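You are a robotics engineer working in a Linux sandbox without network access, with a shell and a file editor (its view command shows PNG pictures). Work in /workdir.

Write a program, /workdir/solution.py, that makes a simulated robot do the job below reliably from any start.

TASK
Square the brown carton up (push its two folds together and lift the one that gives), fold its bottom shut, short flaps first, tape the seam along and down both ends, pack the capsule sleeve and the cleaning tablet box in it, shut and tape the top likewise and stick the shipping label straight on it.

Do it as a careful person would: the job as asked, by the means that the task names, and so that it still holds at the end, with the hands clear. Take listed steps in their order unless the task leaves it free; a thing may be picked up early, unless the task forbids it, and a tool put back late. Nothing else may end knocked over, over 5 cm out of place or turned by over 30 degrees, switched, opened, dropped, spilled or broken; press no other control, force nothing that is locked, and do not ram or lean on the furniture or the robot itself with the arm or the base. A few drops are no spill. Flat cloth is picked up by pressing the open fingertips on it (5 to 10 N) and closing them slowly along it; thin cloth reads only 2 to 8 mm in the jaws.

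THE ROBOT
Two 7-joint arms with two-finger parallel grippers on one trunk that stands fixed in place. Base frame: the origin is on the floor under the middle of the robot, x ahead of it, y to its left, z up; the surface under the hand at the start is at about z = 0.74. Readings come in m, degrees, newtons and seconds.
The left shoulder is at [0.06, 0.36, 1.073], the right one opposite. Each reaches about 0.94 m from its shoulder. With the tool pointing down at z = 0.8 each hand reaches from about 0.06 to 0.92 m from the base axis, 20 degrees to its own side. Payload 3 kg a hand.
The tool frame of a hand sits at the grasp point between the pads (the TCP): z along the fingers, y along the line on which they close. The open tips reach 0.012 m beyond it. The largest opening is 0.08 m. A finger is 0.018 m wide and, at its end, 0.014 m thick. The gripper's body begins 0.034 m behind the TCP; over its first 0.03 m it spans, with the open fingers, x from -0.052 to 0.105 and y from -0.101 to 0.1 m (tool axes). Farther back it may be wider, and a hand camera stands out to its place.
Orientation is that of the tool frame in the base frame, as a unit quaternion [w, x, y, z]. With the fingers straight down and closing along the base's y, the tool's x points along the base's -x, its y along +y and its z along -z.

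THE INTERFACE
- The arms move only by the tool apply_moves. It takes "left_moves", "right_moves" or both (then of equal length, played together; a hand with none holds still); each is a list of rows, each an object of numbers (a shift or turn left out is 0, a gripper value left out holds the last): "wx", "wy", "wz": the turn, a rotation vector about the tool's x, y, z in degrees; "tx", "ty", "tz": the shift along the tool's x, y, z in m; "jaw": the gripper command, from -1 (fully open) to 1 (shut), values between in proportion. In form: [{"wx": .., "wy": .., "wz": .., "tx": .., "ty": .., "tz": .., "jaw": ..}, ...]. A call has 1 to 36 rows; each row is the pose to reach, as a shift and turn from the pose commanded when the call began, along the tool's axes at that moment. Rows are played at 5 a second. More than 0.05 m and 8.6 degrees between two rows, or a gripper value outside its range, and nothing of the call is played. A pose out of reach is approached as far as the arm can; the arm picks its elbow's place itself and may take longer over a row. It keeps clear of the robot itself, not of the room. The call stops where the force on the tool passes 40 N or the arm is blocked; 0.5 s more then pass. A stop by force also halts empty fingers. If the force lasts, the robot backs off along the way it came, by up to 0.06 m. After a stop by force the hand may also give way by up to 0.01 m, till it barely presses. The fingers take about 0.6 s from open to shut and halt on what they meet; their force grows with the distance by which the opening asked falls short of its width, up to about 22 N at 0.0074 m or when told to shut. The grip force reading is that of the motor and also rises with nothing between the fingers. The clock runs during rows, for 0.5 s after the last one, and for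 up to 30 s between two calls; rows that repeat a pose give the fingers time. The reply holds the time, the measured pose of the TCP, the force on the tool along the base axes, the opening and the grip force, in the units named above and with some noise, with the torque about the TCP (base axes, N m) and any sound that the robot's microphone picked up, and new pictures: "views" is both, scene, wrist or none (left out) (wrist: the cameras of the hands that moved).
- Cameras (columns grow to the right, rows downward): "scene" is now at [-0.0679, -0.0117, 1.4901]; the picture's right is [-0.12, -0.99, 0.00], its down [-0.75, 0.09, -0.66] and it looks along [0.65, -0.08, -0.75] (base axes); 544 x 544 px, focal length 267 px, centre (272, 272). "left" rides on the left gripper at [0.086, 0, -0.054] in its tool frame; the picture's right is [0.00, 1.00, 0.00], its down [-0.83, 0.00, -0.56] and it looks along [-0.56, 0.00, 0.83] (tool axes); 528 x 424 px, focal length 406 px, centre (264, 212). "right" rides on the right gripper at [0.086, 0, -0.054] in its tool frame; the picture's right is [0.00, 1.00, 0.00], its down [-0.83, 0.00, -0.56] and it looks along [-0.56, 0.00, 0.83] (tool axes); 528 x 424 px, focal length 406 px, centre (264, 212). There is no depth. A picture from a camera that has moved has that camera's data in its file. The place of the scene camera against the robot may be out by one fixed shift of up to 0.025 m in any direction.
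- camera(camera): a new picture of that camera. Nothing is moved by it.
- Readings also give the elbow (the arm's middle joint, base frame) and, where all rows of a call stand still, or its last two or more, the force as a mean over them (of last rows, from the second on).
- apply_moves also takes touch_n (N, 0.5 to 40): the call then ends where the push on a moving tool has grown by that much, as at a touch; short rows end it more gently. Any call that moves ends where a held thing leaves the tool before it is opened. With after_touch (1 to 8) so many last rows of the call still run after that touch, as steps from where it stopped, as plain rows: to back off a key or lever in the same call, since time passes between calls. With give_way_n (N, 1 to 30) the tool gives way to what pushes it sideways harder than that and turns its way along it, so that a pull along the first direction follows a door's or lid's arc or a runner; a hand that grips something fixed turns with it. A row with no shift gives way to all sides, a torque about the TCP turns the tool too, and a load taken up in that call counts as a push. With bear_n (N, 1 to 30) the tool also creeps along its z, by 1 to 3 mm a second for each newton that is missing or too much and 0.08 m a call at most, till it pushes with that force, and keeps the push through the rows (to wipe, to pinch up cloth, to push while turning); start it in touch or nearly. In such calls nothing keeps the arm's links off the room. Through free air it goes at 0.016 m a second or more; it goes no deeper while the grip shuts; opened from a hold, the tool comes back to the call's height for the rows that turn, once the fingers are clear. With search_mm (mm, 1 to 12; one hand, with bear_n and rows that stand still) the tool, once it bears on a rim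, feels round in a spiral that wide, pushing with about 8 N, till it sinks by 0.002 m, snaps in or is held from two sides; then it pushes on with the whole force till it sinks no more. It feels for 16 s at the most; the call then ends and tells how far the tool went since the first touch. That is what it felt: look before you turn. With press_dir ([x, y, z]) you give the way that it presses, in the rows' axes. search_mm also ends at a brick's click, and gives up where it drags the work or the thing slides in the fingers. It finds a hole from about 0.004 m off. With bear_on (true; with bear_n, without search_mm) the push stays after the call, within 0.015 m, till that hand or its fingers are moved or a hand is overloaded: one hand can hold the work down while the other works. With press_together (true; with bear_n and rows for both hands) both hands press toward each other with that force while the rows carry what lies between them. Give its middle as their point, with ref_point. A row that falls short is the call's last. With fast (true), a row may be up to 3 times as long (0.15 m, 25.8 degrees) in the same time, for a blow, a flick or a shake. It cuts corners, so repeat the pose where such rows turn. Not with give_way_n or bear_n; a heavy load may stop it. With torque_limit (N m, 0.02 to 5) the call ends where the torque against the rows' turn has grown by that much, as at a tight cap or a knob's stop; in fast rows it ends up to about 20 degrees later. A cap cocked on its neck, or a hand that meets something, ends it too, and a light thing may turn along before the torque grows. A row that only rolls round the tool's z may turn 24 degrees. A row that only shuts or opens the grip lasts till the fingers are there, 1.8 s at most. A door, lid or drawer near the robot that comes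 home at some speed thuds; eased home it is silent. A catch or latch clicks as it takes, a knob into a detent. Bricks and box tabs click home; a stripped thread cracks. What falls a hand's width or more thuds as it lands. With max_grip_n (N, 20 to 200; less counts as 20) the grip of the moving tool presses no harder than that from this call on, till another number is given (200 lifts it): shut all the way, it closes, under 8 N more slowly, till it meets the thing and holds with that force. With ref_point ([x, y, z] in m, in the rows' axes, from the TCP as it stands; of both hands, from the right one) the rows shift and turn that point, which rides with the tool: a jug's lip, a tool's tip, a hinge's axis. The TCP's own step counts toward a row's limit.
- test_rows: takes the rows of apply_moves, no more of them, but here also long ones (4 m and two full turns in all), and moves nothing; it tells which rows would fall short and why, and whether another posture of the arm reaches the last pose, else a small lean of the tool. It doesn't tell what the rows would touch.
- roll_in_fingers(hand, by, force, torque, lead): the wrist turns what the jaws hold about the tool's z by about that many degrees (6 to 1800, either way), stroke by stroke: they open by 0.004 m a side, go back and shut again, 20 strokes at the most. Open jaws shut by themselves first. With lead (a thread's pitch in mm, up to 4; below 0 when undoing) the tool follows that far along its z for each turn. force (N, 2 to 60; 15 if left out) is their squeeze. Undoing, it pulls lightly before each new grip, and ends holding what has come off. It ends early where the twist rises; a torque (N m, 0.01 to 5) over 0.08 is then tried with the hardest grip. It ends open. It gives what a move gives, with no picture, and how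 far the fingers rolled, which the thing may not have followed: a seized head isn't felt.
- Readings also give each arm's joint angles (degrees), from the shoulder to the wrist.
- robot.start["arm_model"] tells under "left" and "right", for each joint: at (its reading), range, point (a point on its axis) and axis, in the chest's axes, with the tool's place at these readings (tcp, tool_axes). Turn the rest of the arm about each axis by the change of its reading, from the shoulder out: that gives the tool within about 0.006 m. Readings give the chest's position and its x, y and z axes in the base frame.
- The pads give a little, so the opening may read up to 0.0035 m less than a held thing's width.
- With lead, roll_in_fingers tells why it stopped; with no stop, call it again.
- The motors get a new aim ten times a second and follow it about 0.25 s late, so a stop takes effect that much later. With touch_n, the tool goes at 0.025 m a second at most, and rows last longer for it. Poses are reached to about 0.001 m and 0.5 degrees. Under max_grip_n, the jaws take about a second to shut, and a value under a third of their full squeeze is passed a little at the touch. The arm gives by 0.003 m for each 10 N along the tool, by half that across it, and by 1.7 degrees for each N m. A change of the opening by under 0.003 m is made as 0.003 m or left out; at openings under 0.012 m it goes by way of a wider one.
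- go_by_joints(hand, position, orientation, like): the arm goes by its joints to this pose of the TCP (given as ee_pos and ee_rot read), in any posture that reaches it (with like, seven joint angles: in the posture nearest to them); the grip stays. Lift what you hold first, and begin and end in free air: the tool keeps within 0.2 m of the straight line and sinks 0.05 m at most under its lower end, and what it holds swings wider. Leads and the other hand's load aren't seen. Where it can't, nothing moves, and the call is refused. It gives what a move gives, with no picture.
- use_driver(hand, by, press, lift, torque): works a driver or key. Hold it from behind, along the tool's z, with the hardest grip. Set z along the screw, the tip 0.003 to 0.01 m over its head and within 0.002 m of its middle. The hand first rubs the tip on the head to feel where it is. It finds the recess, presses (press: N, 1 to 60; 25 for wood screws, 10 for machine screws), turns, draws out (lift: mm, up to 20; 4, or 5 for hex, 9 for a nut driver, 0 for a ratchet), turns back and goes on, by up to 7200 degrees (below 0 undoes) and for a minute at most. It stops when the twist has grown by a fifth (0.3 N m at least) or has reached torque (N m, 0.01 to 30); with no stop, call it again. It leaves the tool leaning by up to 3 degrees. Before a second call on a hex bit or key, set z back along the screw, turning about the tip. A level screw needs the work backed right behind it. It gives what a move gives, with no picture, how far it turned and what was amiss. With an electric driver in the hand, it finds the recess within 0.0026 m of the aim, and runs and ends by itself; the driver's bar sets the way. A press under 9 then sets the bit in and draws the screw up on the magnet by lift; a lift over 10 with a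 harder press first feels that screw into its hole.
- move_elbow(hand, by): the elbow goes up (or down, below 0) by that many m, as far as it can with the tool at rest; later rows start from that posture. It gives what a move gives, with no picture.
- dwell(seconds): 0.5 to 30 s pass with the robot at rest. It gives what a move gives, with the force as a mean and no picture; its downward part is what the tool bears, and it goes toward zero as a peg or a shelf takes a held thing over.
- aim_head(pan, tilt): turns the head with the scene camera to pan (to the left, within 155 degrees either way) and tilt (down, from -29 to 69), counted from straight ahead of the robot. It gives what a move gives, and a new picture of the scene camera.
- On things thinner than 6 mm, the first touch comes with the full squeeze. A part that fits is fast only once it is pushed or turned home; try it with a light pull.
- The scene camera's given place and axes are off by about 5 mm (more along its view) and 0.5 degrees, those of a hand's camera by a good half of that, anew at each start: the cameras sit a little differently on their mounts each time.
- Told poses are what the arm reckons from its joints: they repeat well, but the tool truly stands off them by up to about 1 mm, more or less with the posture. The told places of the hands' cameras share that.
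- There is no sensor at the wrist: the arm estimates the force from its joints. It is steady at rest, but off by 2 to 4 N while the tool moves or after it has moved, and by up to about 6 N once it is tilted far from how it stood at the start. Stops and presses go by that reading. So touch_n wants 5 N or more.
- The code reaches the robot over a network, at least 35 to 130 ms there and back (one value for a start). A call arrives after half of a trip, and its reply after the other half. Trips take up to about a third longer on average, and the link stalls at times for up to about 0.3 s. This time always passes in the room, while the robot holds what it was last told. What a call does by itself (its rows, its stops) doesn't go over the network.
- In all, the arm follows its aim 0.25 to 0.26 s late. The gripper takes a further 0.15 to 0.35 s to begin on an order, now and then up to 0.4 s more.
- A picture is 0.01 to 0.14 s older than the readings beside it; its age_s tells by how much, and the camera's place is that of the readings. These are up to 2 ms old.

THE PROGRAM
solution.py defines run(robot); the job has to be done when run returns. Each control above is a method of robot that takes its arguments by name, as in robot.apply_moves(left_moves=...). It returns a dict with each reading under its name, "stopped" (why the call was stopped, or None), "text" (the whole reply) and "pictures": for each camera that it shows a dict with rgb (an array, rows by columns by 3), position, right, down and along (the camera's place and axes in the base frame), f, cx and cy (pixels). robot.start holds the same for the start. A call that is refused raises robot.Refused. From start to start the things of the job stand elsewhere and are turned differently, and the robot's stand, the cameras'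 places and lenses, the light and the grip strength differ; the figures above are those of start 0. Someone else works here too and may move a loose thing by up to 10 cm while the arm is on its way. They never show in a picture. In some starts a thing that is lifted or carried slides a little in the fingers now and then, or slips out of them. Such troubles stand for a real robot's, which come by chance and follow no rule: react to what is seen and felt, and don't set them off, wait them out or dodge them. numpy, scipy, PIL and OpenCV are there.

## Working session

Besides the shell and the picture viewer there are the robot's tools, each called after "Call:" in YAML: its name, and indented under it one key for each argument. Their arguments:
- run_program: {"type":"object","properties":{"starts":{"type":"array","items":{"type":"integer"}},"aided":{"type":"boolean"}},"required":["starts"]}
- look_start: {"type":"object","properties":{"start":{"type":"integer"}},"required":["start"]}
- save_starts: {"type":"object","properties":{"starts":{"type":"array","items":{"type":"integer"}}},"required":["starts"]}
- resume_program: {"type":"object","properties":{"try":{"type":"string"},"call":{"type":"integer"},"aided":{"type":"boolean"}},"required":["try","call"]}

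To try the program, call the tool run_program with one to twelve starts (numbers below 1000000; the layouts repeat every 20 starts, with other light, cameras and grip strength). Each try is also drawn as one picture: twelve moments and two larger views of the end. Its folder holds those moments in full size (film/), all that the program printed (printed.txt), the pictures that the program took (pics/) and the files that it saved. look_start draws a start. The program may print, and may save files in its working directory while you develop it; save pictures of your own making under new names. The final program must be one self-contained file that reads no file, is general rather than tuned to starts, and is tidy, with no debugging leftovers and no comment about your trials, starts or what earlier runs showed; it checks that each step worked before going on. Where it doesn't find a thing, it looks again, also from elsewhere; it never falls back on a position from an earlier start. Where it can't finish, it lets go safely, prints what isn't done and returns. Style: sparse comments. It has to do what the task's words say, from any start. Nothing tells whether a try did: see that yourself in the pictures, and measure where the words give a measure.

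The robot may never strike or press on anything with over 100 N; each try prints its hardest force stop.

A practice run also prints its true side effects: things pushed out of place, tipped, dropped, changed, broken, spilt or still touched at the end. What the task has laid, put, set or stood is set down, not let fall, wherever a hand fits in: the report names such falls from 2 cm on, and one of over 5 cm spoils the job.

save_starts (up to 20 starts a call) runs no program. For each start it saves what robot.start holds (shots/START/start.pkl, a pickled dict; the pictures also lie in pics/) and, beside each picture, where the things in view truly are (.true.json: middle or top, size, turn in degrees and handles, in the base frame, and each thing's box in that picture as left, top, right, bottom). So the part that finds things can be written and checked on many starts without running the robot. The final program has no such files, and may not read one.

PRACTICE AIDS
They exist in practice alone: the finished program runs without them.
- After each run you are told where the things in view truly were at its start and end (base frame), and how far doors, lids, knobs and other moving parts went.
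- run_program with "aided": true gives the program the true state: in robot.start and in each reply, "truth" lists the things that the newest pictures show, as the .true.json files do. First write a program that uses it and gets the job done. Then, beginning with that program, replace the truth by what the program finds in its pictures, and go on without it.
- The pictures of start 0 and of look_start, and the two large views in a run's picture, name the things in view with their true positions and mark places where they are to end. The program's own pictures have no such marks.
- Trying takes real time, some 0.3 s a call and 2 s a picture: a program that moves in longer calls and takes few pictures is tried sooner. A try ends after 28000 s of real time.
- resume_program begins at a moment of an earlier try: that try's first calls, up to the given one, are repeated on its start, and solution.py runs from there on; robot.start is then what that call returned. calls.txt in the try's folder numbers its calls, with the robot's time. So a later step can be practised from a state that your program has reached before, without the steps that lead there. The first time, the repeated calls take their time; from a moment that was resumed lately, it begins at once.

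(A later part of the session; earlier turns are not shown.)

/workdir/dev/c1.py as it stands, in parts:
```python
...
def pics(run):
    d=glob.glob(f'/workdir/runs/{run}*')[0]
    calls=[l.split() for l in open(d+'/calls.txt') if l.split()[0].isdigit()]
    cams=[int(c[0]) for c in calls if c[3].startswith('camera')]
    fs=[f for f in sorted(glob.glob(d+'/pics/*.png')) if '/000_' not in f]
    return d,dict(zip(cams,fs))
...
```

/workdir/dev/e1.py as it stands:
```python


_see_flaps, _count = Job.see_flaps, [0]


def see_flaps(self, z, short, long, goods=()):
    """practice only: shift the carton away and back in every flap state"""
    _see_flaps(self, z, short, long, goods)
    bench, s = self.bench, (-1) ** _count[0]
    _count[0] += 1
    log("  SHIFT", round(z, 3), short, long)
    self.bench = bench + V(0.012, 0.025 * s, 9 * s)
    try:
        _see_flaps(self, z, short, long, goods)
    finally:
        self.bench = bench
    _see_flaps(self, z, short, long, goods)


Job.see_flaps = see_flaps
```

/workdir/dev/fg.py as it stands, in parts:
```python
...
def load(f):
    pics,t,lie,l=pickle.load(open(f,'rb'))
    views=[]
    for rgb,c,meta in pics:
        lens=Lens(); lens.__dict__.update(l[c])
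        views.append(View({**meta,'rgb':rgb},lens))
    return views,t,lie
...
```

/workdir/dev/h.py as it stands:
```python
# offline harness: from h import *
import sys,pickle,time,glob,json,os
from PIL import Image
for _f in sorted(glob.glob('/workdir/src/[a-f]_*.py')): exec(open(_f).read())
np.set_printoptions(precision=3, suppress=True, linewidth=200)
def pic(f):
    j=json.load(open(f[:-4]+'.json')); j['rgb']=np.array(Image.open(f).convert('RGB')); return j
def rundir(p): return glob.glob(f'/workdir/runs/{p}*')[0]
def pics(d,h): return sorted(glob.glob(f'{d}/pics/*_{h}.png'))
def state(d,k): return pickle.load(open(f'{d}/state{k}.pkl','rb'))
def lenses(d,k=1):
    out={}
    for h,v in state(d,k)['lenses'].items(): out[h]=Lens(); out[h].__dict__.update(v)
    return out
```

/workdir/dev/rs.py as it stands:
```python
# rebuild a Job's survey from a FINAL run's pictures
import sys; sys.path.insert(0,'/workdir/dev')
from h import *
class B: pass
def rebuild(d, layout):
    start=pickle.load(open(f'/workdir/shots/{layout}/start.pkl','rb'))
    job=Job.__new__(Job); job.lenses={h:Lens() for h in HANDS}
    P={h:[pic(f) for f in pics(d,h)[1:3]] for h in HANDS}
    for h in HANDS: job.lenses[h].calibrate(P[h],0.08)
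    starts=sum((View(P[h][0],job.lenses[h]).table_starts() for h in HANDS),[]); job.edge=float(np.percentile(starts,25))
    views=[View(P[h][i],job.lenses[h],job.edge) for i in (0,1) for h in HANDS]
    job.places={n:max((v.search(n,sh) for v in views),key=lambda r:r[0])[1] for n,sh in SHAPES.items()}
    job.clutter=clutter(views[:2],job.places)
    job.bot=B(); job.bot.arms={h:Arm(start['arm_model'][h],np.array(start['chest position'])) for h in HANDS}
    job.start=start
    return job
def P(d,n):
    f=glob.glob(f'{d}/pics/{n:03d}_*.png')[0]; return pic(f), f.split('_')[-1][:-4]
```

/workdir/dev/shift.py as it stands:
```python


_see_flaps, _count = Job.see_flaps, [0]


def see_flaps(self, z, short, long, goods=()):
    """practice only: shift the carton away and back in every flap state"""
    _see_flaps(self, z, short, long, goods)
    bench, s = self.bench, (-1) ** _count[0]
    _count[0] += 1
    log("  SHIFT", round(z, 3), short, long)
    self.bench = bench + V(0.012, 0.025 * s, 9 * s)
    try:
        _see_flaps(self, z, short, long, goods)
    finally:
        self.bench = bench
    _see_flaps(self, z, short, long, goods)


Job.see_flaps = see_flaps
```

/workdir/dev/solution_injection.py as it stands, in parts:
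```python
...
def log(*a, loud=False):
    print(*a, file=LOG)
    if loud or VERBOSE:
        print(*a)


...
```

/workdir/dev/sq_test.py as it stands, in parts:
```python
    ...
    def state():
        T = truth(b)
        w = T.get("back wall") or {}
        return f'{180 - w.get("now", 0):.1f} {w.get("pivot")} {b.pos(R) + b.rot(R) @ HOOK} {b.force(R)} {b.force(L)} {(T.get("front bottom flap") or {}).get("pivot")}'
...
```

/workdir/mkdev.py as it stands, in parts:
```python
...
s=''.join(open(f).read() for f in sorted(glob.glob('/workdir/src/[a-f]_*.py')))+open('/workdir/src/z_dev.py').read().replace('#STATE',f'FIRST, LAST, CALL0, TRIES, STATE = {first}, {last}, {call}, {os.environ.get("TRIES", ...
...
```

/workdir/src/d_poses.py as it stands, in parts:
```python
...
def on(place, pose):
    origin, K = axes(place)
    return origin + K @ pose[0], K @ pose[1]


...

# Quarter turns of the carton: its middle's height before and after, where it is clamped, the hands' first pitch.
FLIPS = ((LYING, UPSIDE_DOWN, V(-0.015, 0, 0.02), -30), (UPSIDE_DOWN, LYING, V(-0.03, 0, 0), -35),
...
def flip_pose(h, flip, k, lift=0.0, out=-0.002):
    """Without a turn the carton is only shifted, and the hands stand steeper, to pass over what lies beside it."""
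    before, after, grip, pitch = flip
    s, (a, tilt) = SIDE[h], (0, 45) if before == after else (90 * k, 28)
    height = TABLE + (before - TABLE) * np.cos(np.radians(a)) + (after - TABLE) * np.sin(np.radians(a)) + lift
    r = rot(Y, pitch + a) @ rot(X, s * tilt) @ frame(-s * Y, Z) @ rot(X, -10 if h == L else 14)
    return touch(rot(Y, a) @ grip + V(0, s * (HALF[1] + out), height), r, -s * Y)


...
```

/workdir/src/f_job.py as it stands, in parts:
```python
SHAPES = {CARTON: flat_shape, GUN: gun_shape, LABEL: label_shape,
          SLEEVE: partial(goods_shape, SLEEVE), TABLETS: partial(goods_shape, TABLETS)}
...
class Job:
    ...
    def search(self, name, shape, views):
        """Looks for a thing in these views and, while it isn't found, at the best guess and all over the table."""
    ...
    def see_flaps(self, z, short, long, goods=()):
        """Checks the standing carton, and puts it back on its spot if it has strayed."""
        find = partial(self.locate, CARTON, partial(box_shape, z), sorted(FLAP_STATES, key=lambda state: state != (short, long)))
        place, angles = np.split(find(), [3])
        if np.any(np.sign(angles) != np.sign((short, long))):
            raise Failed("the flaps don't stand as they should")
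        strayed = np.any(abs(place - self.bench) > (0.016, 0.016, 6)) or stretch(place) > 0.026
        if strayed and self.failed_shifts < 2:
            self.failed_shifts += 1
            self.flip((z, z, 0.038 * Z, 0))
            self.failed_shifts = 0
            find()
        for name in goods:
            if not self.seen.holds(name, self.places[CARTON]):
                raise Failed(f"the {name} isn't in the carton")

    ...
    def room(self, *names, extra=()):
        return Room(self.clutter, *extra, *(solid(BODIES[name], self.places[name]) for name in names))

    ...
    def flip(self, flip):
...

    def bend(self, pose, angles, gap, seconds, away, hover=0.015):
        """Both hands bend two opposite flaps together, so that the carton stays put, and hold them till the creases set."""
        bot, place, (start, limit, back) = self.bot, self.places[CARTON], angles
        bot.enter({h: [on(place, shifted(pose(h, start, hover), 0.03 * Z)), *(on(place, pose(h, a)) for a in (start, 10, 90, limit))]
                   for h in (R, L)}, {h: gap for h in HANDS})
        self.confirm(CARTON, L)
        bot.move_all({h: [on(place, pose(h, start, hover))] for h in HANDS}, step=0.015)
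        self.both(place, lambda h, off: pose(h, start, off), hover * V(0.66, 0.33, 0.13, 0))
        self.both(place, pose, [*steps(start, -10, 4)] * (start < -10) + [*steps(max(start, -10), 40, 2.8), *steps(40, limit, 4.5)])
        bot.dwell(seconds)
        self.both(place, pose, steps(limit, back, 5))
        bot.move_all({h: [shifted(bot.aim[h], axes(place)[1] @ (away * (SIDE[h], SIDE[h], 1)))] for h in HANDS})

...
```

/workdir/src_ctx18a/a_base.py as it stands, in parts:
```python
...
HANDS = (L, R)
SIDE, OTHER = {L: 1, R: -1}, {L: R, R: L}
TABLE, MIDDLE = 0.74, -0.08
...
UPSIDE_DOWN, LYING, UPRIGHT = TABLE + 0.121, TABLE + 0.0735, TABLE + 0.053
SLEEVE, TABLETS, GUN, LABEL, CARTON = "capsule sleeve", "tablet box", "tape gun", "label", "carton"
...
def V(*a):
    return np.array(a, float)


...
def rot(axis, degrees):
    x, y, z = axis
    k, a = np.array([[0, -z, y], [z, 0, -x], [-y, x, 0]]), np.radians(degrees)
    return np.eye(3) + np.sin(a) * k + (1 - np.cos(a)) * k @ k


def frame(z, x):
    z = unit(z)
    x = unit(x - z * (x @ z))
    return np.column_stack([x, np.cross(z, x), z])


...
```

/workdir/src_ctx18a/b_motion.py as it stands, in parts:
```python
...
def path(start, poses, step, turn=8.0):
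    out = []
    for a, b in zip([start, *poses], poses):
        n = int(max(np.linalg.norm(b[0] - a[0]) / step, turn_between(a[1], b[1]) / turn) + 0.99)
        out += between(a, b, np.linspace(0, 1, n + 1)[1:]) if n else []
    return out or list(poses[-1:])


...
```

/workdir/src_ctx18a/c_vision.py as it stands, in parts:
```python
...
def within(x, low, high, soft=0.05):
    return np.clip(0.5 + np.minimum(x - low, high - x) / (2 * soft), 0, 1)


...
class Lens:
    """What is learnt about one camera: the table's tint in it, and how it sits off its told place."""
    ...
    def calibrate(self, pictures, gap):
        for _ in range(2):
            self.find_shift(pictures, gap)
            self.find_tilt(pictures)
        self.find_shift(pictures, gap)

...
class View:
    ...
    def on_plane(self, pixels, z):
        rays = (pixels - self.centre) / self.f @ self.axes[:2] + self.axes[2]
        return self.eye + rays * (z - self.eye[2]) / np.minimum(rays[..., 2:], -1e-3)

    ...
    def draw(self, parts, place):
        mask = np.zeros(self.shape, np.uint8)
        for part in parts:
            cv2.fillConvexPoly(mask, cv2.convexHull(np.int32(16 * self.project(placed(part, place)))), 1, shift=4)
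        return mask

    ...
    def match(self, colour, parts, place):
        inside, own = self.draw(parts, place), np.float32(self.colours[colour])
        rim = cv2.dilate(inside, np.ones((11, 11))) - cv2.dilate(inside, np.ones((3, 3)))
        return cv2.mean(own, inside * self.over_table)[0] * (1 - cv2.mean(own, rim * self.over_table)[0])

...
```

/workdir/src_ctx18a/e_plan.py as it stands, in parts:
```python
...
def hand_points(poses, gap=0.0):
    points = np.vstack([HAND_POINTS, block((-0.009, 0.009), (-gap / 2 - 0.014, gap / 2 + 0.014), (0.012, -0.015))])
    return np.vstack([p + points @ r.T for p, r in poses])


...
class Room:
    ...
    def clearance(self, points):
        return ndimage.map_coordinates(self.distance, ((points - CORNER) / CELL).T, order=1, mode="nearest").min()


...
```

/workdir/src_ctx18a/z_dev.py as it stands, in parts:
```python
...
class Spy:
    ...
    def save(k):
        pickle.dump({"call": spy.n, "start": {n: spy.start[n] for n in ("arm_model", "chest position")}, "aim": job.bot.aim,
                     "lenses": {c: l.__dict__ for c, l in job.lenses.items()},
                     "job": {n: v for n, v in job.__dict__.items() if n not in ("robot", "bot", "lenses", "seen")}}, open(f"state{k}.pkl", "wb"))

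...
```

```bash
cd /workdir; python - <<'E'
import glob,re
# how often did real (dev) runs re-centre, and in which step?
import collections
c=collections.Counter(); n=0; sh=collections.defaultdict(list)
for f in sorted(glob.glob('runs/1[0-3]*/log.txt')):
    t=open(f).read()
    parts=re.split(r'^(\d+) [a-z].* t\d+ c\d+$',t,flags=re.M)
    if len(parts)<20: continue
    n+=1
    for k,body in zip(parts[1::2],parts[2::2]):
        cars=re.findall(r'^  car (\S+) (\S+) \[\s*(\S+).*?(?:bw(\d+))?.*$',body,flags=re.M)
        lw=re.findall(r'^  car .* lw(\d+)',body,flags=re.M)
        if int(k)>=2 and lw: sh[int(k)].append(int(lw[-1]))
        if int(k)>=3 and len(cars)>1 and 'TROUBLE' not in body: c[int(k)]+=1
print(n,sorted(c.items()))
for k in sorted(sh): print(k,min(sh[k]),max(sh[k]))
E
```

```text
51 [(3, 1), (6, 1), (14, 5)]
2 88 89
3 85 88
4 87 89
5 87 89
6 87 89
7 87 89
8 87 89
9 87 89
10 87 89
11 87 89
12 87 89
13 89 90
14 90 90
```

```bash
cd /workdir; python - <<'E'
p='src/f_job.py'; s=open(p).read()
old='''        """Checks the standing carton, and puts it back on its spot if it has strayed."""
'''
new='''        """Checks the standing carton. If it has strayed, it is put back on its spot once folded flaps brace it."""
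'''
assert old in s; s=s.replace(old,new)
old='''        if strayed and self.failed_shifts < 2:
'''
new='''        if strayed and (short or z == UPRIGHT) and self.failed_shifts < 2:
'''
assert old in s; s=s.replace(old,new)
open(p,'w').write(s)
E
sed -i 's/^    log("  SHIFT".*/    log("  SHIFT", round(z, 3), short, long)/' dev/e1.py; ./x.sh dev/e1.py 0 17
```

```text
(no output)
```

Call:
run_program:
  starts: [704,713]
  aided: true

```text
start 704: the program ran to its end; ended at 2016 s after 772 calls; force stops 0; side effects: capsule sleeve was let fall 2 cm into its place; cleaning tablet box was let fall 3 cm into its place; picture: runs/153_start704/film.png
truly, at the start (base frame, m): capsule sleeve middle [0.433, 0.242, 0.76], turned 18.0 degrees; brown carton inside top [0.365, -0.022, 0.813], turned -75.0 degrees; cleaning tablet box middle [0.658, -0.224, 0.757], turned -37.0 degrees; shipping label middle [0.601, 0.171, 0.815], turned -115.0 degrees; long dark post middle [0.615, 0.455, 0.832], turned -90.0 degrees; label feeder middle [0.624, 0.16, 0.777], turned -115.0 degrees; long dark post middle [0.615, 0.505, 0.832], turned -90.0 degrees; brass thumb nut middle [0.535, 0.46, 0.75], turned -90.0 degrees; short pale post middle [0.615, 0.555, 0.818], turned -90.0 degrees; brass thumb nut middle [0.535, 0.515, 0.75], turned -90.0 degrees; post rack middle [0.615, 0.53, 0.758], turned -90.0 degrees; red tape gun middle [0.567, -0.374, 0.769], turned -3.0 degrees; brown carton left top flap middle [0.48, 0.041, 0.748], turned to 0.0 degrees (shut 90.0, open 0.0); brown carton back top flap middle [0.528, -0.122, 0.751], turned to 0.0 degrees (shut 90.0, open 0.0); short pale post middle [0.615, 0.605, 0.818], turned -90.0 degrees;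 brown carton back wall middle [0.445, -0.145, 0.751], turned to 178.0 degrees (shut 90.0, open 0.0)
truly, at the end (base frame, m): brown carton middle [0.492, -0.113, 0.793], turned -92.0 degrees; shipping label middle [0.448, -0.105, 0.845], turned -2.0 degrees; folded orange t-shirt middle [0.522, -0.585, 0.791], turned -90.0 degrees; long dark post middle [0.615, 0.455, 0.832], turned -90.0 degrees; folded orange t-shirt middle [0.522, -0.59, 0.771], turned -89.0 degrees; long dark post middle [0.615, 0.505, 0.832], turned -90.0 degrees; brass thumb nut middle [0.535, 0.46, 0.75], turned -90.0 degrees; brown carton right top flap middle [0.417, -0.176, 0.839], turned to 89.9 degrees (shut 90.0, open 0.0); folded orange t-shirt middle [0.521, -0.583, 0.75], turned -91.0 degrees; brown carton right wall middle [0.416, -0.212, 0.792], turned to 89.8 degrees (shut 90.0, open 0.0); red tape gun middle [0.572, -0.375, 0.769], turned -3.0 degrees; brass thumb nut middle [0.535, 0.515, 0.75], turned -90.0 degrees; pale shelf middle [0.42, 0.57, 0.745], turned -90.0 degrees; short pale post middle [0.615, 0.555, 0.818], turned -90.0 degrees; brown carton back top flap middle [0.384, -0.109, 0.843], turned to 90.2 degrees (shut 90.0, open 0.0); brown carton front top flap middle [0.456, -0.111, 0.843], turned to 90.3 degrees (shut 90.0, open 0.0)
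truly, parts that move: brown carton left top flap turns from 90 (shut) to 0 (open) degrees: 0 at the start, 0 to 135.4 on the way, 89.9 at the end; brown carton back top flap turns from 90 (shut) to 0 (open) degrees: 0 at the start, -111.3 to 90.3 on the way, 90.2 at the end; brown carton back wall turns from 90 (shut) to 0 (open) degrees: 178 at the start, 47.8 to 178 on the way, 90.2 at the end; brown carton back bottom flap turns from 90 (shut) to 0 (open) degrees: 0 at the start, 0 to 90.4 on the way, 90 at the end; brown carton left wall turns from 90 (shut) to 0 (open) degrees: 2 at the start, 2 to 132.2 on the way, 89.8 at the end; brown carton left bottom flap turns from 90 (shut) to 0 (open) degrees: 0 at the start, 0 to 150.1 on the way, 89.7 at the end; brown carton right wall turns from 90 (shut) to 0 (open) degrees: 2 at the start, 2 to 89.9 on the way, 89.8 at the end; brown carton front top flap turns from 90 (shut) to 0 (open) degrees: 0 at the start, -111.7 to 90.3 on the way, 90.3 at the end
  MOVED cap calls 400 401 t1084 [ 0.448 -0.098  0.767] [ 0.458 -0.069  0.767] tcp 0.13>0.13
  MOVED cap calls 413 414 t1120 [ 0.458 -0.069  0.767] [ 0.448 -0.098  0.767] tcp 0.13>0.13
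  tab 0.376 0.342 [-87.2] m0.51 err -4 0 2.8 
Trouble in the step 'pack the tablet box': the tablet box wasn't found
  TROUBLE c441 ['pack', 'locate', 'search']
  MOVED cap calls 455 456 t1198 [ 0.448 -0.097  0.767] [ 0.461 -0.126  0.767] tcp 0.13>0.13
  MOVED cap calls 468 469 t1234 [ 0.461 -0.128  0.767] [ 0.448 -0.097  0.768] tcp 0.13>0.13
  tab 0.376 0.342 [-87.9] m0.37 err -4 -0 2.1 
Trouble in the step 'pack the tablet box': the tablet box wasn't found
  TROUBLE c490 ['pack', 'locate', 'search']
  MOVED cap calls 504 505 t1303 [ 0.447 -0.097  0.767] [ 0.459 -0.068  0.768] tcp 0.13>0.13
  MOVED cap calls 517 518 t1341 [ 0.458 -0.068  0.767] [ 0.447 -0.097  0.767] tcp 0.13>0.13
  MOVED cap calls 547 548 t1417 [ 0.448 -0.098  0.767] [ 0.461 -0.127  0.768] tcp 0.13>0.13
  MOVED tab calls 547 548 t1417 [ 0.392 -0.124  0.765] [ 0.403 -0.144  0.765] tcp 0.13>0.13
  MOVED cap calls 560 561 t1453 [ 0.461 -0.128  0.767] [ 0.448 -0.097  0.767] tcp 0.13>0.13
  MOVED tab calls 560 561 t1453 [ 0.402 -0.145  0.765] [ 0.392 -0.123  0.765] tcp 0.13>0.13
  MOVED cap calls 588 589 t1546 [ 0.447 -0.099  0.767] [ 0.457 -0.068  0.767] tcp 0.13>0.13
  MOVED tab calls 588 589 t1546 [ 0.392 -0.125  0.765] [ 0.407 -0.103  0.765] tcp 0.13>0.13
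  MOVED cap calls 601 602 t1581 [ 0.457 -0.069  0.767] [ 0.448 -0.098  0.767] tcp 0.13>0.13
  MOVED tab calls 601 602 t1581 [ 0.407 -0.104  0.765] [ 0.393 -0.124  0.765] tcp 0.13>0.13
  MOVED cap calls 629 630 t1677 [ 0.448 -0.101  0.767] [ 0.461 -0.128  0.767] tcp 0.13>0.13
  MOVED tab calls 629 630 t1677 [ 0.392 -0.125  0.765] [ 0.402 -0.143  0.765] tcp 0.13>0.13
  MOVED cap calls 642 643 t1713 [ 0.461 -0.129  0.767] [ 0.448 -0.099  0.767] tcp 0.13>0.13
  MOVED tab calls 642 643 t1713 [ 0.402 -0.144  0.765] [ 0.392 -0.122  0.765] tcp 0.13>0.13
  MOVED cap calls 706 707 t1851 [ 0.449 -0.098  0.767] [ 0.458 -0.069  0.767] tcp 0.13>0.13
  MOVED tab calls 706 707 t1851 [ 0.393 -0.122  0.765] [ 0.407 -0.101  0.765] tcp 0.13>0.13
  MOVED cap calls 719 720 t1889 [ 0.458 -0.071  0.767] [ 0.448 -0.099  0.767] tcp 0.13>0.13
  MOVED tab calls 719 720 t1889 [ 0.407 -0.103  0.765] [ 0.392 -0.122  0.765] tcp 0.13>0.13
END 16

start 713: the program ran to its end; ended at 1894 s after 710 calls; force stops 2, the hardest at 40 N; side effects: none; picture: runs/153_start713/film.png
truly, at the start (base frame, m): capsule sleeve middle [0.613, -0.055, 0.76], turned -119.0 degrees; brown carton inside top [0.347, -0.037, 0.813], turned -100.0 degrees; cleaning tablet box middle [0.622, -0.233, 0.757], turned -96.0 degrees; shipping label middle [0.516, 0.185, 0.815], turned -80.0 degrees; label feeder middle [0.542, 0.19, 0.777], turned -80.0 degrees; brown carton back top flap middle [0.451, -0.198, 0.751], turned to 0.0 degrees (shut 90.0, open 0.0); long dark post middle [0.565, 0.355, 0.832], turned -90.0 degrees; brown carton back wall middle [0.366, -0.182, 0.751], turned to 178.0 degrees (shut 90.0, open 0.0); leaflet middle [0.802, -0.075, 0.873], turned -85.0 degrees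; brown carton left top flap middle [0.478, -0.03, 0.748], turned to 0.0 degrees (shut 90.0, open 0.0); red tape gun middle [0.429, -0.45, 0.769], turned 16.0 degrees; long dark post middle [0.565, 0.405, 0.832], turned -90.0 degrees; brown carton left wall middle [0.397, -0.015, 0.748], turned to 2.0 degrees (shut 90.0, open 0.0); brown carton back bottom flap middle [0.281, -0.167, 0.751], turned to 0.0 degrees (shut 90.0, open 0.0); brass thumb nut middle [0.485, 0.36, 0.75], turned -90.0 degrees; short pale post middle [0.565, 0.455, 0.818], turned -90.0 degrees
truly, at the end (base frame, m): brown carton middle [0.51, -0.132, 0.793], turned -92.0 degrees; shipping label middle [0.468, -0.124, 0.845], turned -1.0 degrees; long dark post middle [0.565, 0.355, 0.832], turned -90.0 degrees; long dark post middle [0.565, 0.405, 0.832], turned -90.0 degrees; red tape gun middle [0.429, -0.446, 0.769], turned 17.0 degrees; short pale post middle [0.565, 0.455, 0.818], turned -90.0 degrees; brass thumb nut middle [0.485, 0.36, 0.75], turned -90.0 degrees; brass thumb nut middle [0.485, 0.415, 0.75], turned -90.0 degrees; pale shelf middle [0.37, 0.47, 0.745], turned -90.0 degrees; short pale post middle [0.565, 0.505, 0.818], turned -90.0 degrees; brown carton right top flap middle [0.436, -0.196, 0.839], turned to 89.9 degrees (shut 90.0, open 0.0); steel collar middle [0.485, 0.475, 0.744], turned -90.0 degrees; brown carton right wall middle [0.435, -0.232, 0.792], turned to 89.8 degrees (shut 90.0, open 0.0); folded orange t-shirt middle [0.472, -0.685, 0.791], turned -90.0 degrees; post rack middle [0.565, 0.43, 0.758], turned -90.0 degrees; label feeder middle [0.542, 0.19, 0.777], turned -80.0 degrees
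truly, parts that move: brown carton back top flap turns from 90 (shut) to 0 (open) degrees: 0 at the start, -111.5 to 90.3 on the way, 90.2 at the end; brown carton back wall turns from 90 (shut) to 0 (open) degrees: 178 at the start, 47.5 to 178 on the way, 90.2 at the end; brown carton left top flap turns from 90 (shut) to 0 (open) degrees: 0 at the start, 0 to 135.9 on the way, 89.9 at the end; brown carton left wall turns from 90 (shut) to 0 (open) degrees: 2 at the start, 2 to 132.5 on the way, 89.8 at the end; brown carton back bottom flap turns from 90 (shut) to 0 (open) degrees: 0 at the start, 0 to 90.4 on the way, 90 at the end; brown carton front top flap turns from 90 (shut) to 0 (open) degrees: 0 at the start, -111.9 to 90.3 on the way, 90.2 at the end; brown carton right top flap turns from 90 (shut) to 0 (open) degrees: -0 at the start, -0.1 to 90 on the way, 89.9 at the end; brown carton left bottom flap turns from 90 (shut) to 0 (open) degrees: 0 at the start, 0 to 150.1 on the way, 89.7 at the end
  ! 46 stopped in row 6 (right hand): the force on the tool passed its limit at 40 N (the readings are from
  MOVED cap calls 392 393 t1048 [ 0.468 -0.118  0.767] [ 0.48  -0.1    0.768] tcp 0.14>0.14
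  MOVED cap calls 405 406 t1084 [ 0.48  -0.099  0.767] [ 0.468 -0.13   0.768] tcp 0.14>0.14
  MOVED cap calls 437 438 t1166 [ 0.468 -0.129  0.767] [ 0.48  -0.158  0.767] tcp 0.14>0.14
  MOVED tab calls 437 438 t1166 [ 0.416 -0.108  0.765] [ 0.431 -0.13   0.765] tcp 0.12>0.12
  MOVED cap calls 450 451 t1202 [ 0.48  -0.157  0.767] [ 0.469 -0.128  0.767] tcp 0.14>0.14
  MOVED tab calls 450 451 t1202 [ 0.431 -0.128  0.765] [ 0.416 -0.109  0.765] tcp 0.12>0.12
  MOVED cap calls 477 478 t1292 [ 0.469 -0.127  0.767] [ 0.479 -0.099  0.767] tcp 0.14>0.14
  MOVED tab calls 477 478 t1292 [ 0.416 -0.107  0.765] [ 0.424 -0.088  0.765] tcp 0.12>0.12
  MOVED cap calls 490 491 t1327 [ 0.479 -0.099  0.767] [ 0.469 -0.129  0.767] tcp 0.14>0.14
  MOVED tab calls 490 491 t1327 [ 0.424 -0.088  0.765] [ 0.416 -0.108  0.765] tcp 0.12>0.12
  MOVED cap calls 517 518 t1421 [ 0.47  -0.13   0.767] [ 0.482 -0.154  0.767] tcp 0.14>0.14
  MOVED tab calls 517 518 t1421 [ 0.418 -0.108  0.765] [ 0.434 -0.124  0.765] tcp 0.12>0.12
  ! 531 stopped in row 35 (right hand): the force on the tool passed its limit at 40 N (the readings are fro
  MOVED cap calls 530 531 t1457 [ 0.483 -0.154  0.767] [ 0.488 -0.134  0.767] tcp 0.14>0.15
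  MOVED tab calls 530 531 t1457 [ 0.434 -0.124  0.765] [ 0.439 -0.106  0.764] tcp 0.12>0.12
Trouble in the step 'fold the top's long flaps': the arm was stopped: stopped in row 35 (right hand): the force on the tool passed its limit at 40 N (the readings are from after the stop); the commanded pose is now the measured one
  TROUBLE c531 ['see_flaps', 'see_flaps', 'flip', 'play', 'play', 'take']
  MOVED cap calls 550 551 t1503 [ 0.486 -0.135  0.767] [ 0.469 -0.125  0.767] tcp 0.14>0.14
  MOVED tab calls 550 551 t1503 [ 0.436 -0.106  0.764] [ 0.416 -0.103  0.764] tcp 0.12>0.12
  MOVED cap calls 563 564 t1538 [ 0.469 -0.125  0.767] [ 0.48  -0.096  0.767] tcp 0.14>0.14
  MOVED tab calls 563 564 t1538 [ 0.416 -0.103  0.764] [ 0.425 -0.082  0.764] tcp 0.12>0.12
  MOVED cap calls 576 577 t1574 [ 0.48  -0.095  0.767] [ 0.481 -0.114  0.767] tcp 0.14>0.14
END 16
```

```bash
cd /workdir; cp final_v5.py solution.py; for s in 704 713; do grep -E "^[0-9]+ [a-z]|^  car |TROUBLE|  ! |END|GAVE" runs/153_start$s/log.txt | sed -n '/^4 /,$p' | cut -c1-75 | awk '/^[0-9]/{printf "\n%s: ",$1;next}/^  car/{sub(/m0.*err/,"");sub(/\[ */,"[");printf "(%s %s %s %s) ",$2,$3,$4,$NF;next}{printf "%s ",$0}'; echo; done
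```

```text
4: (0.419 -0.109 [-1.6 lw89) (0.419 -0.109 [-1.6 lw89) (0.437 -0.130 [-7.1 lw87) (0.437 -0.129 [-7.3 lw87) (0.434 -0.117 [-9.2 lw87) 
5: (0.435 -0.115 [-9.2 lw87) (0.415 -0.110 [-0.3 lw87) (0.416 -0.110 [0.2 lw87) (0.427 -0.085 [9.2 l) (0.427 -0.085 [9.4 lw87) (0.432 -0.105 [7.6 lw87) 
6: (0.433 -0.103 [7.9 lt0) (0.433 -0.106 [10.1 lt0) (0.433 -0.106 [9.9 lt0) (0.431 -0.134 [-9.6 lw87) (0.431 -0.134 [-9. lw87) (0.414 -0.110 [0.1 l) 
7: (0.445 -0.108 [1.1 lw87) 
8: (0.419 -0.111 [-0.9 lw87) (0.419 -0.111 [-0.7 lw87) (0.432 -0.086 [7. lw87) (0.431 -0.086 [7. lw87) (0.420 -0.111 [-1.9 lw87) 
9: (0.420 -0.110 [-1.5 l) (0.420 -0.110 [-1.3 l) (0.431 -0.137 [-11.6 l) (0.431 -0.136 [-11.1 l) (0.420 -0.110 [-2. lw87) 
10: (0.420 -0.110 [-1.8 l) (0.420 -0.110 [-1.8 l) (0.432 -0.086 [6.7 l) (0.432 -0.086 [6.9 l) (0.420 -0.111 [-2.4 l) 
11:   TROUBLE c441 ['pack', 'locate', 'search'] (0.420 -0.110 [-2.3 l) (0.420 -0.110 [-1.9 l) (0.431 -0.136 [-11.8 l) (0.431 -0.136 [-11.6 l) (0.417 -0.110 [-1.1 l)   TROUBLE c490 ['pack', 'locate', 'search'] (0.419 -0.110 [-1.4 l) (0.418 -0.110 [-1.4 l) (0.433 -0.085 [7. lw87) (0.433 -0.085 [7. lw87) (0.420 -0.110 [-2. lw87)   ! 533 stopped in row 11 (left hand): the force on the tool changed by as  (0.420 -0.110 [-1.6 l) (0.419 -0.111 [-1.8 l) (0.431 -0.136 [-11. lw87) (0.432 -0.136 [-11. lw87) (0.420 -0.111 [-1.7 l) 
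12: (0.418 -0.112 [-1.7 bw93) (0.420 -0.112 [-2.5 bw93) (0.431 -0.086 [7.4 bw93) (0.431 -0.086 [7.4 bw93) (0.419 -0.111 [-2. lb9) 
13: (0.420 -0.112 [-1.9 lt86) (0.420 -0.112 [-1.9 lt86) (0.432 -0.136 [-11. lt86) (0.432 -0.136 [-10.6 l) (0.420 -0.112 [-2.3 lt86) 
14: (0.420 -0.110 [-2.1 lb90) (0.420 -0.110 [-2.3 lb9) (0.433 -0.086 [7.1 lb90) (0.432 -0.086 [7.3 lb90) (0.420 -0.111 [-2.1 lb90) 
15:   ! refused go_by_joints right it found no way there; nothing moved END 16 

4: (0.441 -0.129 [-1.6 lw89) (0.442 -0.129 [-2. lw89) (0.450 -0.153 [-9.7 lw87) (0.449 -0.154 [-9.7 lw87) (0.453 -0.135 [-9.4 lw87) 
5: (0.452 -0.133 [-9.8 lw87) (0.438 -0.128 [-0.1 lw87) (0.439 -0.128 [-0.5 lw87) (0.450 -0.103 [4.3 lw87) (0.450 -0.103 [4.5 lw87) (0.449 -0.124 [4.9 lw87) 
6: (0.449 -0.123 [5.7 l) (0.449 -0.126 [3.8 l) (0.448 -0.126 [3.8 lt0) (0.460 -0.151 [-0.1 l) (0.460 -0.151 [-0.1 l) (0.450 -0.125 [-1.2 l) 
7: (0.466 -0.127 [0.6 lw87) 
8: (0.441 -0.130 [-1. lw87) (0.441 -0.130 [-1. lw87) (0.452 -0.105 [6.6 lw87) (0.452 -0.105 [6.7 lw87) (0.440 -0.129 [-2.1 lw8) 
9: (0.441 -0.130 [-1.7 lt) (0.442 -0.130 [-2.1 lt) (0.452 -0.155 [-10.7 lw8) (0.452 -0.155 [-10.5 lw8) (0.440 -0.130 [-2. l) 
10: (0.440 -0.120 [-1.4 lt) (0.440 -0.119 [-1.4 lt) (0.452 -0.105 [7.4 lt) (0.452 -0.104 [7.5 lt) (0.439 -0.129 [-2. l) 
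11: (0.440 -0.129 [-1.8 lt) (0.440 -0.130 [-1.9 lt) (0.452 -0.154 [-11.4 lw8) (0.452 -0.154 [-11.4 lw8) (0.440 -0.130 [-1.9 lt) 
12: (0.441 -0.128 [-2.7 lb) (0.442 -0.128 [-2.7 lb) (0.452 -0.105 [7.6 lb) (0.452 -0.105 [7.7 lb) (0.440 -0.129 [-2.8 l) 
13: (0.441 -0.130 [-2.8 lb90) (0.441 -0.130 [-3.1 lb90) (0.454 -0.152 [-11.7 l) (0.454 -0.152 [-10.9 lb)   ! 531 stopped in row 35 (right hand): the force on the tool passed its li   TROUBLE c531 ['see_flaps', 'see_flaps', 'flip', 'play', 'play', 'take'] (0.457 -0.136 [-9.1 lw90) (0.456 -0.136 [-9.3 lw90) (0.440 -0.130 [-1.4 lw90) (0.440 -0.130 [-1.6 lw90) (0.452 -0.105 [7. lw90) (0.452 -0.104 [7.6 lw90) (0.453 -0.124 [4.8 lw90) 
14: (0.453 -0.122 [4.9 lw90) (0.440 -0.130 [-1.8 lw90) (0.440 -0.130 [-2.2 lw90) (0.452 -0.154 [-11.4 lw) (0.452 -0.154 [-11.5 lw) (0.440 -0.130 [-1.2 lw90) 
15: END 16 
```

```bash
cd /workdir; python - <<'E'
p='src/d_poses.py'; s=open(p).read()
old=s[s.index('# Quarter turns'):s.index('    height = TABLE + (before')]
new='''# Quarter turns of the carton: its middle's height before and after, where it is clamped, the hands' first pitch and their slant.
FLIPS = ((LYING, UPSIDE_DOWN, V(-0.015, 0, 0.02), -30, 28), (UPSIDE_DOWN, LYING, V(-0.03, 0, 0), -35, 28),
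         (LYING, UPRIGHT, V(-0.03, 0, 0.02), -50, 28))


def flip_pose(h, flip, k, lift=0.0, out=-0.002):
    before, after, grip, pitch, slant = flip
    s, a = SIDE[h], 90 * k * (before != after)
'''
s=s.replace(old,new).replace('rot(X, s * tilt) @ frame(-s * Y, Z)','rot(X, s * slant) @ frame(-s * Y, Z)')
open(p,'w').write(s)
p='src/f_job.py'; s=open(p).read()
old='''            self.failed_shifts += 1
            self.flip((z, z, 0.038 * Z, 0))
            self.failed_shifts = 0
            find()
'''
new='''            self.shift_carton(z)
            find()
'''
assert old in s; s=s.replace(old,new)
old='''    def bend(self, pose'''
new='''    def shift_carton(self, z):
        """Carries it back to its spot. The hands stand steeper if they have to pass over something beside it."""
        low, steep = ((z, z, 0.035 * Z, 0, slant) for slant in (28, 45))
        hands = hand_points([on(self.places[CARTON], flip_pose(h, low, 0, 0, 0.02)) for h in HANDS])
        self.failed_shifts += 1
        self.flip(low if self.room(GUN, LABEL).clearance(hands) > 0.012 and self.failed_shifts == 1 else steep)
        self.failed_shifts = 0

    def bend(self, pose'''
assert old in s; s=s.replace(old,new)
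open(p,'w').write(s)
E
sed -n '/^11 pack/,/^12 fold/p' runs/153_start704/log.txt | grep -E "^  tab|TROUBLE|take|confirm tab"; ls runs/153_start704/pics | grep png | awk -F_ '$1>=470 && $1<=640' | tr '\n' ' '; sed -n 36,53p src/c_vision.py; sed -n '/^class View/,/def holds/p' src/c_vision.py
```

```text
  tab 0.376 0.342 [-87.2] m0.51 err -4 0 2.8 
  TROUBLE c441 ['pack', 'locate', 'search']
  tab 0.376 0.342 [-87.9] m0.37 err -4 -0 2.1 
  TROUBLE c490 ['pack', 'locate', 'search']
  tab 0.377 0.342 [-88.3] m0.76 err -3 -0 1.7 
  take left [  0.38   0.34 -88.31] 28 0 0.0014 
  confirm tab [ 2 -1 -2] 0.5055
472_left.png 476_left.png 480_left.png 483_right.png 488_left.png 490_left.png 496_right.png 497_scene.png 502_left.png 504_left.png 508_left.png 515_left.png 517_left.png 521_left.png 529_left.png 531_left.png 533_left.png 538_right.png 541_left.png 543_left.png 546_right.png 547_scene.png 552_left.png 554_left.png 558_left.png 565_left.png 567_left.png 571_left.png 579_left.png 583_left.png 585_left.png 596_left.png 598_left.png 602_left.png 610_left.png 612_left.png 616_left.png 623_left.png 628_left.png 639_left.png     return [block((-0.06, 0.09), (-0.012, 0.015), (TABLE, TABLE + 0.045)), disc(0.13, 0.026, 0.054, (TABLE, TABLE + 0.058)),
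            block((0.17, 0.247), (-0.045, -0.005), (TABLE, TABLE + 0.058))]


def fallen(points, lie):
    """Points of the gun, moved to how it lies after a fall: (x, y, yaw, z, pitch, roll)."""
    return placed((points - GUN_Z * Z) @ (rot(Y, lie[4]) @ rot(X, lie[5])).T + lie[3] * Z, lie)


def goods_shape(name):
    length, width, height = SIZE[name]
    return [block((-length / 2, length / 2), (-width / 2, width / 2), (TABLE, TABLE + height))]


def label_shape(z=LABEL_Z):
    return [block((-LABEL_HALF[0], LABEL_HALF[0]), (-LABEL_HALF[1], LABEL_HALF[1]), [z])]


class View:
    def __init__(self, picture, lens, edge=0.0, gap=0.08):
        self.eye, self.axes = lens.place(picture)
        self.f, self.centre = picture["f"], V(picture["cx"], picture["cy"]) - 0.5
        self.rgb = rgb = cv2.GaussianBlur(picture["rgb"].astype(np.float32), (0, 0), 0.7) + 4
        self.shape = rgb.shape[:2]
        tint = np.log(rgb[..., ::2] / rgb[..., 1:2])
        ground = self.on_plane(np.dstack(np.indices(self.shape)[::-1]), TABLE)
        fingers = [block((-0.011, 0.011), (s * (gap / 2 - 0.003), s * (gap / 2 + 0.024)), (0.014, -0.034)) for s in (-1, 1)]
        fingers = self.draw([self.eye + ((part - CAMERA_AT) @ CAMERA_AXES.T - lens.shift) @ self.axes for part in fingers], (0, 0, 0))
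        self.over_table = (ground[..., 0] > edge) & (fingers == 0)
        if lens.tint is None:
            sample = tint[(abs(ground[..., 0] - 0.6) < 0.22) & (abs(ground[..., 1]) < 0.6)]
            sample = sample[within(sample[:, 1] - sample[:, 0], 0.1, 0.7) > 0.5]
            lens.tint = np.median(sample, 0)
            for _ in range(3):
                lens.tint = np.median(sample[np.linalg.norm(sample - lens.tint, axis=1) < 0.1], 0)
        red, blue = np.moveaxis(tint - lens.tint, 2, 0)
        overexposed = rgb[..., 2] > 254
        self.table = within(red, -0.17, 0.07, 0.025) * np.maximum(within(blue, -0.07, 0.2, 0.025), overexposed)
        self.light = rgb[..., 1] / min(165, np.median(rgb[..., 1][self.table >= min(0.5, self.table.max())]))
        neutral = within(red, 0.05, 0.3, 0.025) * within(blue, -0.32, -0.05, 0.025)
        bright = within(self.light, 1.35, 9, 0.15)
        self.colours = {
            CARTON: within(red, 0.2, 0.85) * within(blue, -1.6, -0.3),
            GUN: within(red, 0.88, 3, 0.1) * within(blue, -0.62, 0.1, 0.1),
            "purple": within(red, 0.25, 2) * within(blue, 0.1, 2),
            "stripe": within(red, -3, -0.3) * within(blue, 0.1, 2),
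            "grey": neutral,
            LABEL: neutral * bright}
        glare = bright * within(red, 0.05, 0.6) * within(blue, -0.28, 2)
        self.colours[SLEEVE] = np.maximum(self.colours["purple"], glare)
        self.colours["red"] = np.maximum(self.colours[GUN], within(red, 0.5, 3, 0.1) * within(blue, -0.3, 0.05))
        self.colours[TABLETS] = np.maximum(within(red, -3, -0.17), neutral * within(self.light, 0.55, 9, 0.1))
        scale = self.f / abs(self.eye[2] - TABLE)
        inner = ndimage.distance_transform_edt(cv2.blur(self.table, (5, 5)) < 0.5) > 0.07 * scale
        large = ndimage.distance_transform_edt(~inner) < 0.07 * scale + 2 if inner.any() else inner
        beside_paper = ndimage.distance_transform_edt(cv2.blur(neutral, (5, 5)) < 0.7) < 0.03 * scale
        self.weights = {SLEEVE: 1 - 0.5 * glare, CARTON: 1 - 0.7 * beside_paper}
        self.colours[TABLETS] = np.maximum(self.colours[TABLETS] * ~large, within(red, -3, -0.17))
        for name, size in ((SLEEVE, 0.008), (TABLETS, 0.005), (LABEL, 0.008)):
            k = int(size * scale) // 2 * 2 + 3
            self.colours[name] = cv2.morphologyEx(self.colours[name], cv2.MORPH_CLOSE, np.ones((k, k)))

    def project(self, points):
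        d = (points - self.eye) @ self.axes.T
        return self.centre + self.f * d[..., :2] / np.maximum(d[..., 2:], 0.02)

    def on_plane(self, pixels, z):
        rays = (pixels - self.centre) / self.f @ self.axes[:2] + self.axes[2]
        return self.eye + rays * (z - self.eye[2]) / np.minimum(rays[..., 2:], -1e-3)

    def sample(self, image, points):
        return cv2.remap(np.float32(image), np.float32(self.project(points)), None, cv2.INTER_LINEAR)

    def draw(self, parts, place):
        mask = np.zeros(self.shape, np.uint8)
        for part in parts:
            cv2.fillConvexPoly(mask, cv2.convexHull(np.int32(16 * self.project(placed(part, place)))), 1, shift=4)
        return mask

    def total(self, image, parts, place=(0, 0, 0)):
        mask = self.draw(parts, place)
        return cv2.mean(image, mask)[0] * cv2.countNonZero(mask)

    def evidence(self, colour):
        """For each pixel, how much it speaks for (above 0) or against a thing of this colour being there."""
        own, weight = self.colours[colour], self.weights.get(colour, 1)
        against = {LABEL: 1.0, CARTON: 0.25 + 0.75 * np.maximum(self.table, self.colours["grey"])}.get(colour, 0.25 + 0.75 * self.table)
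        return cv2.GaussianBlur(np.float32((own * weight - (1 - own) * against) * self.over_table), (0, 0), 1.0)

    def fit(self, colour, shape, guesses, stride=(0.016, 0.016, 8), halvings=7, whole=True):
        """Lays the outline of shape(*rest) over that colour. Gives (x, y, yaw, *rest) and the match. Near ties go to the first guess."""
        evidence = self.evidence(colour)

        def score(v):
            return self.total(evidence, shape(*v[3:]), v)

        results = [climb(score, guess, stride, 2) for guess in guesses]
        rough = max(results, key=lambda result: result[1] * (1.012 if result is results[0] else 1))[0]
        best = climb(score, rough, np.array(stride) / 4, halvings - 2)[0]
        parts = shape(*best[3:])
        return best, self.match(colour, parts, best) * (self.share_seen(parts, best) if whole else 1)

    def match(self, colour, parts, place):
        inside, own = self.draw(parts, place), np.float32(self.colours[colour])
        rim = cv2.dilate(inside, np.ones((11, 11))) - cv2.dilate(inside, np.ones((3, 3)))
        return cv2.mean(own, inside * self.over_table)[0] * (1 - cv2.mean(own, rim * self.over_table)[0])

    def share_seen(self, parts, place):
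        pixels = self.project(placed(np.vstack(parts), place))
        return np.mean(np.all((pixels > -10) & (pixels < V(*self.shape[::-1]) + 10), axis=1))

    def holds(self, name, carton):
```

```bash
cd /workdir; cat > /tmp/t.py <<'E'
import sys; sys.path.insert(0,'/workdir/dev')
from rs import *
d='/workdir/runs/153_start704'; Ls=lenses(d,11); edge=state(d,11)['job']['edge']
rows=[]
fs=[f for f in pics(d,'left') if abs(pic(f)['position'][1]-0.38)<0.08 and int(os.path.basename(f)[:3])>400 and pic(f)['position'][0]<0.42]
print([os.path.basename(f) for f in fs])
for f in fs[:4]:
    p=pic(f); v=View(p,Ls['left'],edge)
    fit,m=v.fit(TABLETS,SHAPES[TABLETS],[(0.38,0.342,-90)]); print(os.path.basename(f),fit,m, v.search(TABLETS,SHAPES[TABLETS]))
    rows.append(np.vstack([p['rgb'],np.uint8(255*np.dstack([v.colours[TABLETS],v.table,v.colours['grey']]))]))
Image.fromarray(np.hstack(rows)).resize((330*len(rows),530)).save('/tmp/m.png')
E
python /tmp/t.py
```

```text
['431_left.png', '476_left.png', '488_left.png', '490_left.png', '531_left.png', '541_left.png', '543_left.png', '583_left.png', '585_left.png']
431_left.png [  0.377   0.342 -90.   ] 0.581493859443443 (0.0, None)
476_left.png [  0.372   0.342 -95.875] 0.48723602104625946 (0.0, None)
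488_left.png [  0.376   0.341 -93.   ] 0.4489779151029006 (np.float64(0.4537834859498439), array([ 0.377,  0.341, 88.5  ]))
490_left.png [  0.372   0.342 -94.75 ] 0.5793540537990052 (0.0, None)
```

View /tmp/m.png

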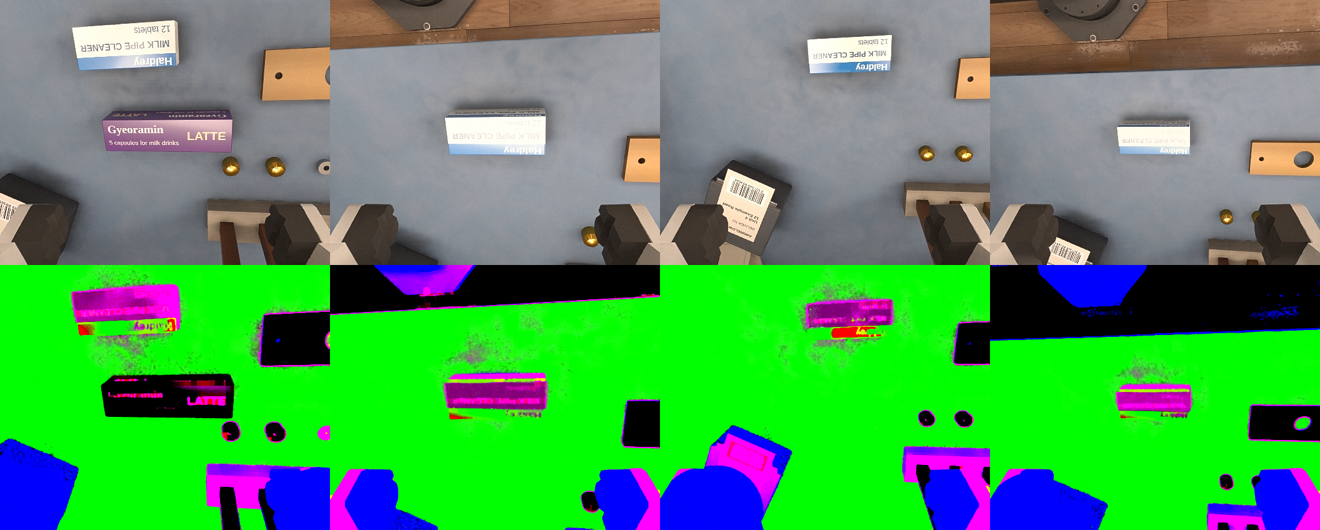

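```bash
cd /workdir; cat > /tmp/reg.py <<'E'
import sys; sys.path.insert(0,'/workdir/dev')
from rs import *
from multiprocessing import Pool
LAY=pickle.load(open('/workdir/dev/layouts.pkl','rb'))
def go(d):
    Ls={h:Lens() for h in HANDS}; P={h:[pic(f) for f in pics(d,h)[1:3]] for h in HANDS}
    for h in HANDS: Ls[h].calibrate(P[h],0.08)
    edge=LAY[int(d.split('start')[1])%20]['edge']
    views=[View(P[h][i],Ls[h],edge) for i in (0,1) for h in HANDS]
    m,p=max((v.search(TABLETS,SHAPES[TABLETS]) for v in views),key=lambda r:r[0]); out=[('survey',m,p)]
    for h in HANDS:
        for f in pics(d,h)[3:]:
            q=pic(f)
            if abs(q['position'][2]-(0.7575+0.29*0.93))<0.018 and abs(q['along'][0]-0.34)<0.02:
                v=View(q,Ls[h],edge); c=v.on_plane(v.centre,0.7575)
                fit,m=v.fit(TABLETS,SHAPES[TABLETS],[(*c[:2],a) for a in (0,45,90,135)])
                if v.match(SLEEVE,SHAPES[SLEEVE](),fit)<9 and cv2.mean(np.float32(v.colours['purple']),v.draw(SHAPES[TABLETS](),(*c[:2],0)))[0]<0.1: out.append((os.path.basename(f),m,fit))
    return d,out
if __name__=='__main__':
    ds=sorted(glob.glob('/workdir/runs/13[78]_*')+glob.glob('/workdir/runs/145_*')+glob.glob('/workdir/runs/15[03]_*'))
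    with Pool(2) as p: pickle.dump(p.map(go,ds,1),open(sys.argv[1],'wb'))
E
export OMP_NUM_THREADS=1; time python /tmp/reg.py /tmp/a.pkl
python - <<'E'
p='src/c_vision.py'; s=open(p).read()
old='''        self.colours[TABLETS] = np.maximum(within(red, -3, -0.17), neutral * within(self.light, 0.55, 9, 0.1))
'''
new='''        white = within(rgb.min(2), 235, 999, 10)
        self.colours[TABLETS] = np.max([within(red, -3, -0.17), neutral * within(self.light, 0.55, 9, 0.1), white], axis=0)
'''
assert old in s; open(p,'w').write(s.replace(old,new))
E
python /tmp/t.py | tail -4; python /tmp/reg.py /tmp/b.pkl; python - <<'E'
import pickle,numpy as np
A,B=(pickle.load(open(f'/tmp/{n}.pkl','rb')) for n in 'ab'); ma=[];mb=[]
for (d,a),(_,b) in zip(A,B):
    for (n,m,p),(_,m2,p2) in zip(a,b):
        if n!='survey' and max(m,m2)>0.3: ma.append(m); mb.append(m2)
        if max(m,m2)>0.3 and (abs(m-m2)>0.04 or np.linalg.norm((p-p2)[:2])>0.0015 or min(m,m2)<0.7): print(d[-13:],n,'%.2f>%.2f'%(m,m2),'%.1f mm'%(1000*np.linalg.norm((p-p2)[:2])))
print(len(ma),np.percentile(ma,[0,5,50]).round(2),np.percentile(mb,[0,5,50]).round(2))
E
```

```text
431_left.png [  0.378   0.342 -89.75 ] 0.6503113588650052 (0.0, None)
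476_left.png [  0.377   0.342 -89.5  ] 0.7758693473768361 (0.0, None)
488_left.png [  0.376   0.341 -93.   ] 0.5873725737562763 (np.float64(0.5979404666742992), array([ 0.377,  0.341, 88.5  ]))
490_left.png [  0.372   0.342 -96.625] 0.6753134776956783 (0.0, None)
137_start3003 225_left.png 0.44>0.44 0.0 mm
138_start3011 196_left.png 0.66>0.66 0.0 mm
145_start4003 227_left.png 0.48>0.48 0.0 mm
/153_start704 476_left.png 0.50>0.75 0.5 mm
/153_start704 531_left.png 0.37>0.78 1.3 mm
/153_start704 583_left.png 0.76>0.73 3.8 mm
89 [0.37 0.69 0.97] [0.44 0.73 0.97]
real	0m45.308s
user	1m13.935s
sys	0m5.584s
```

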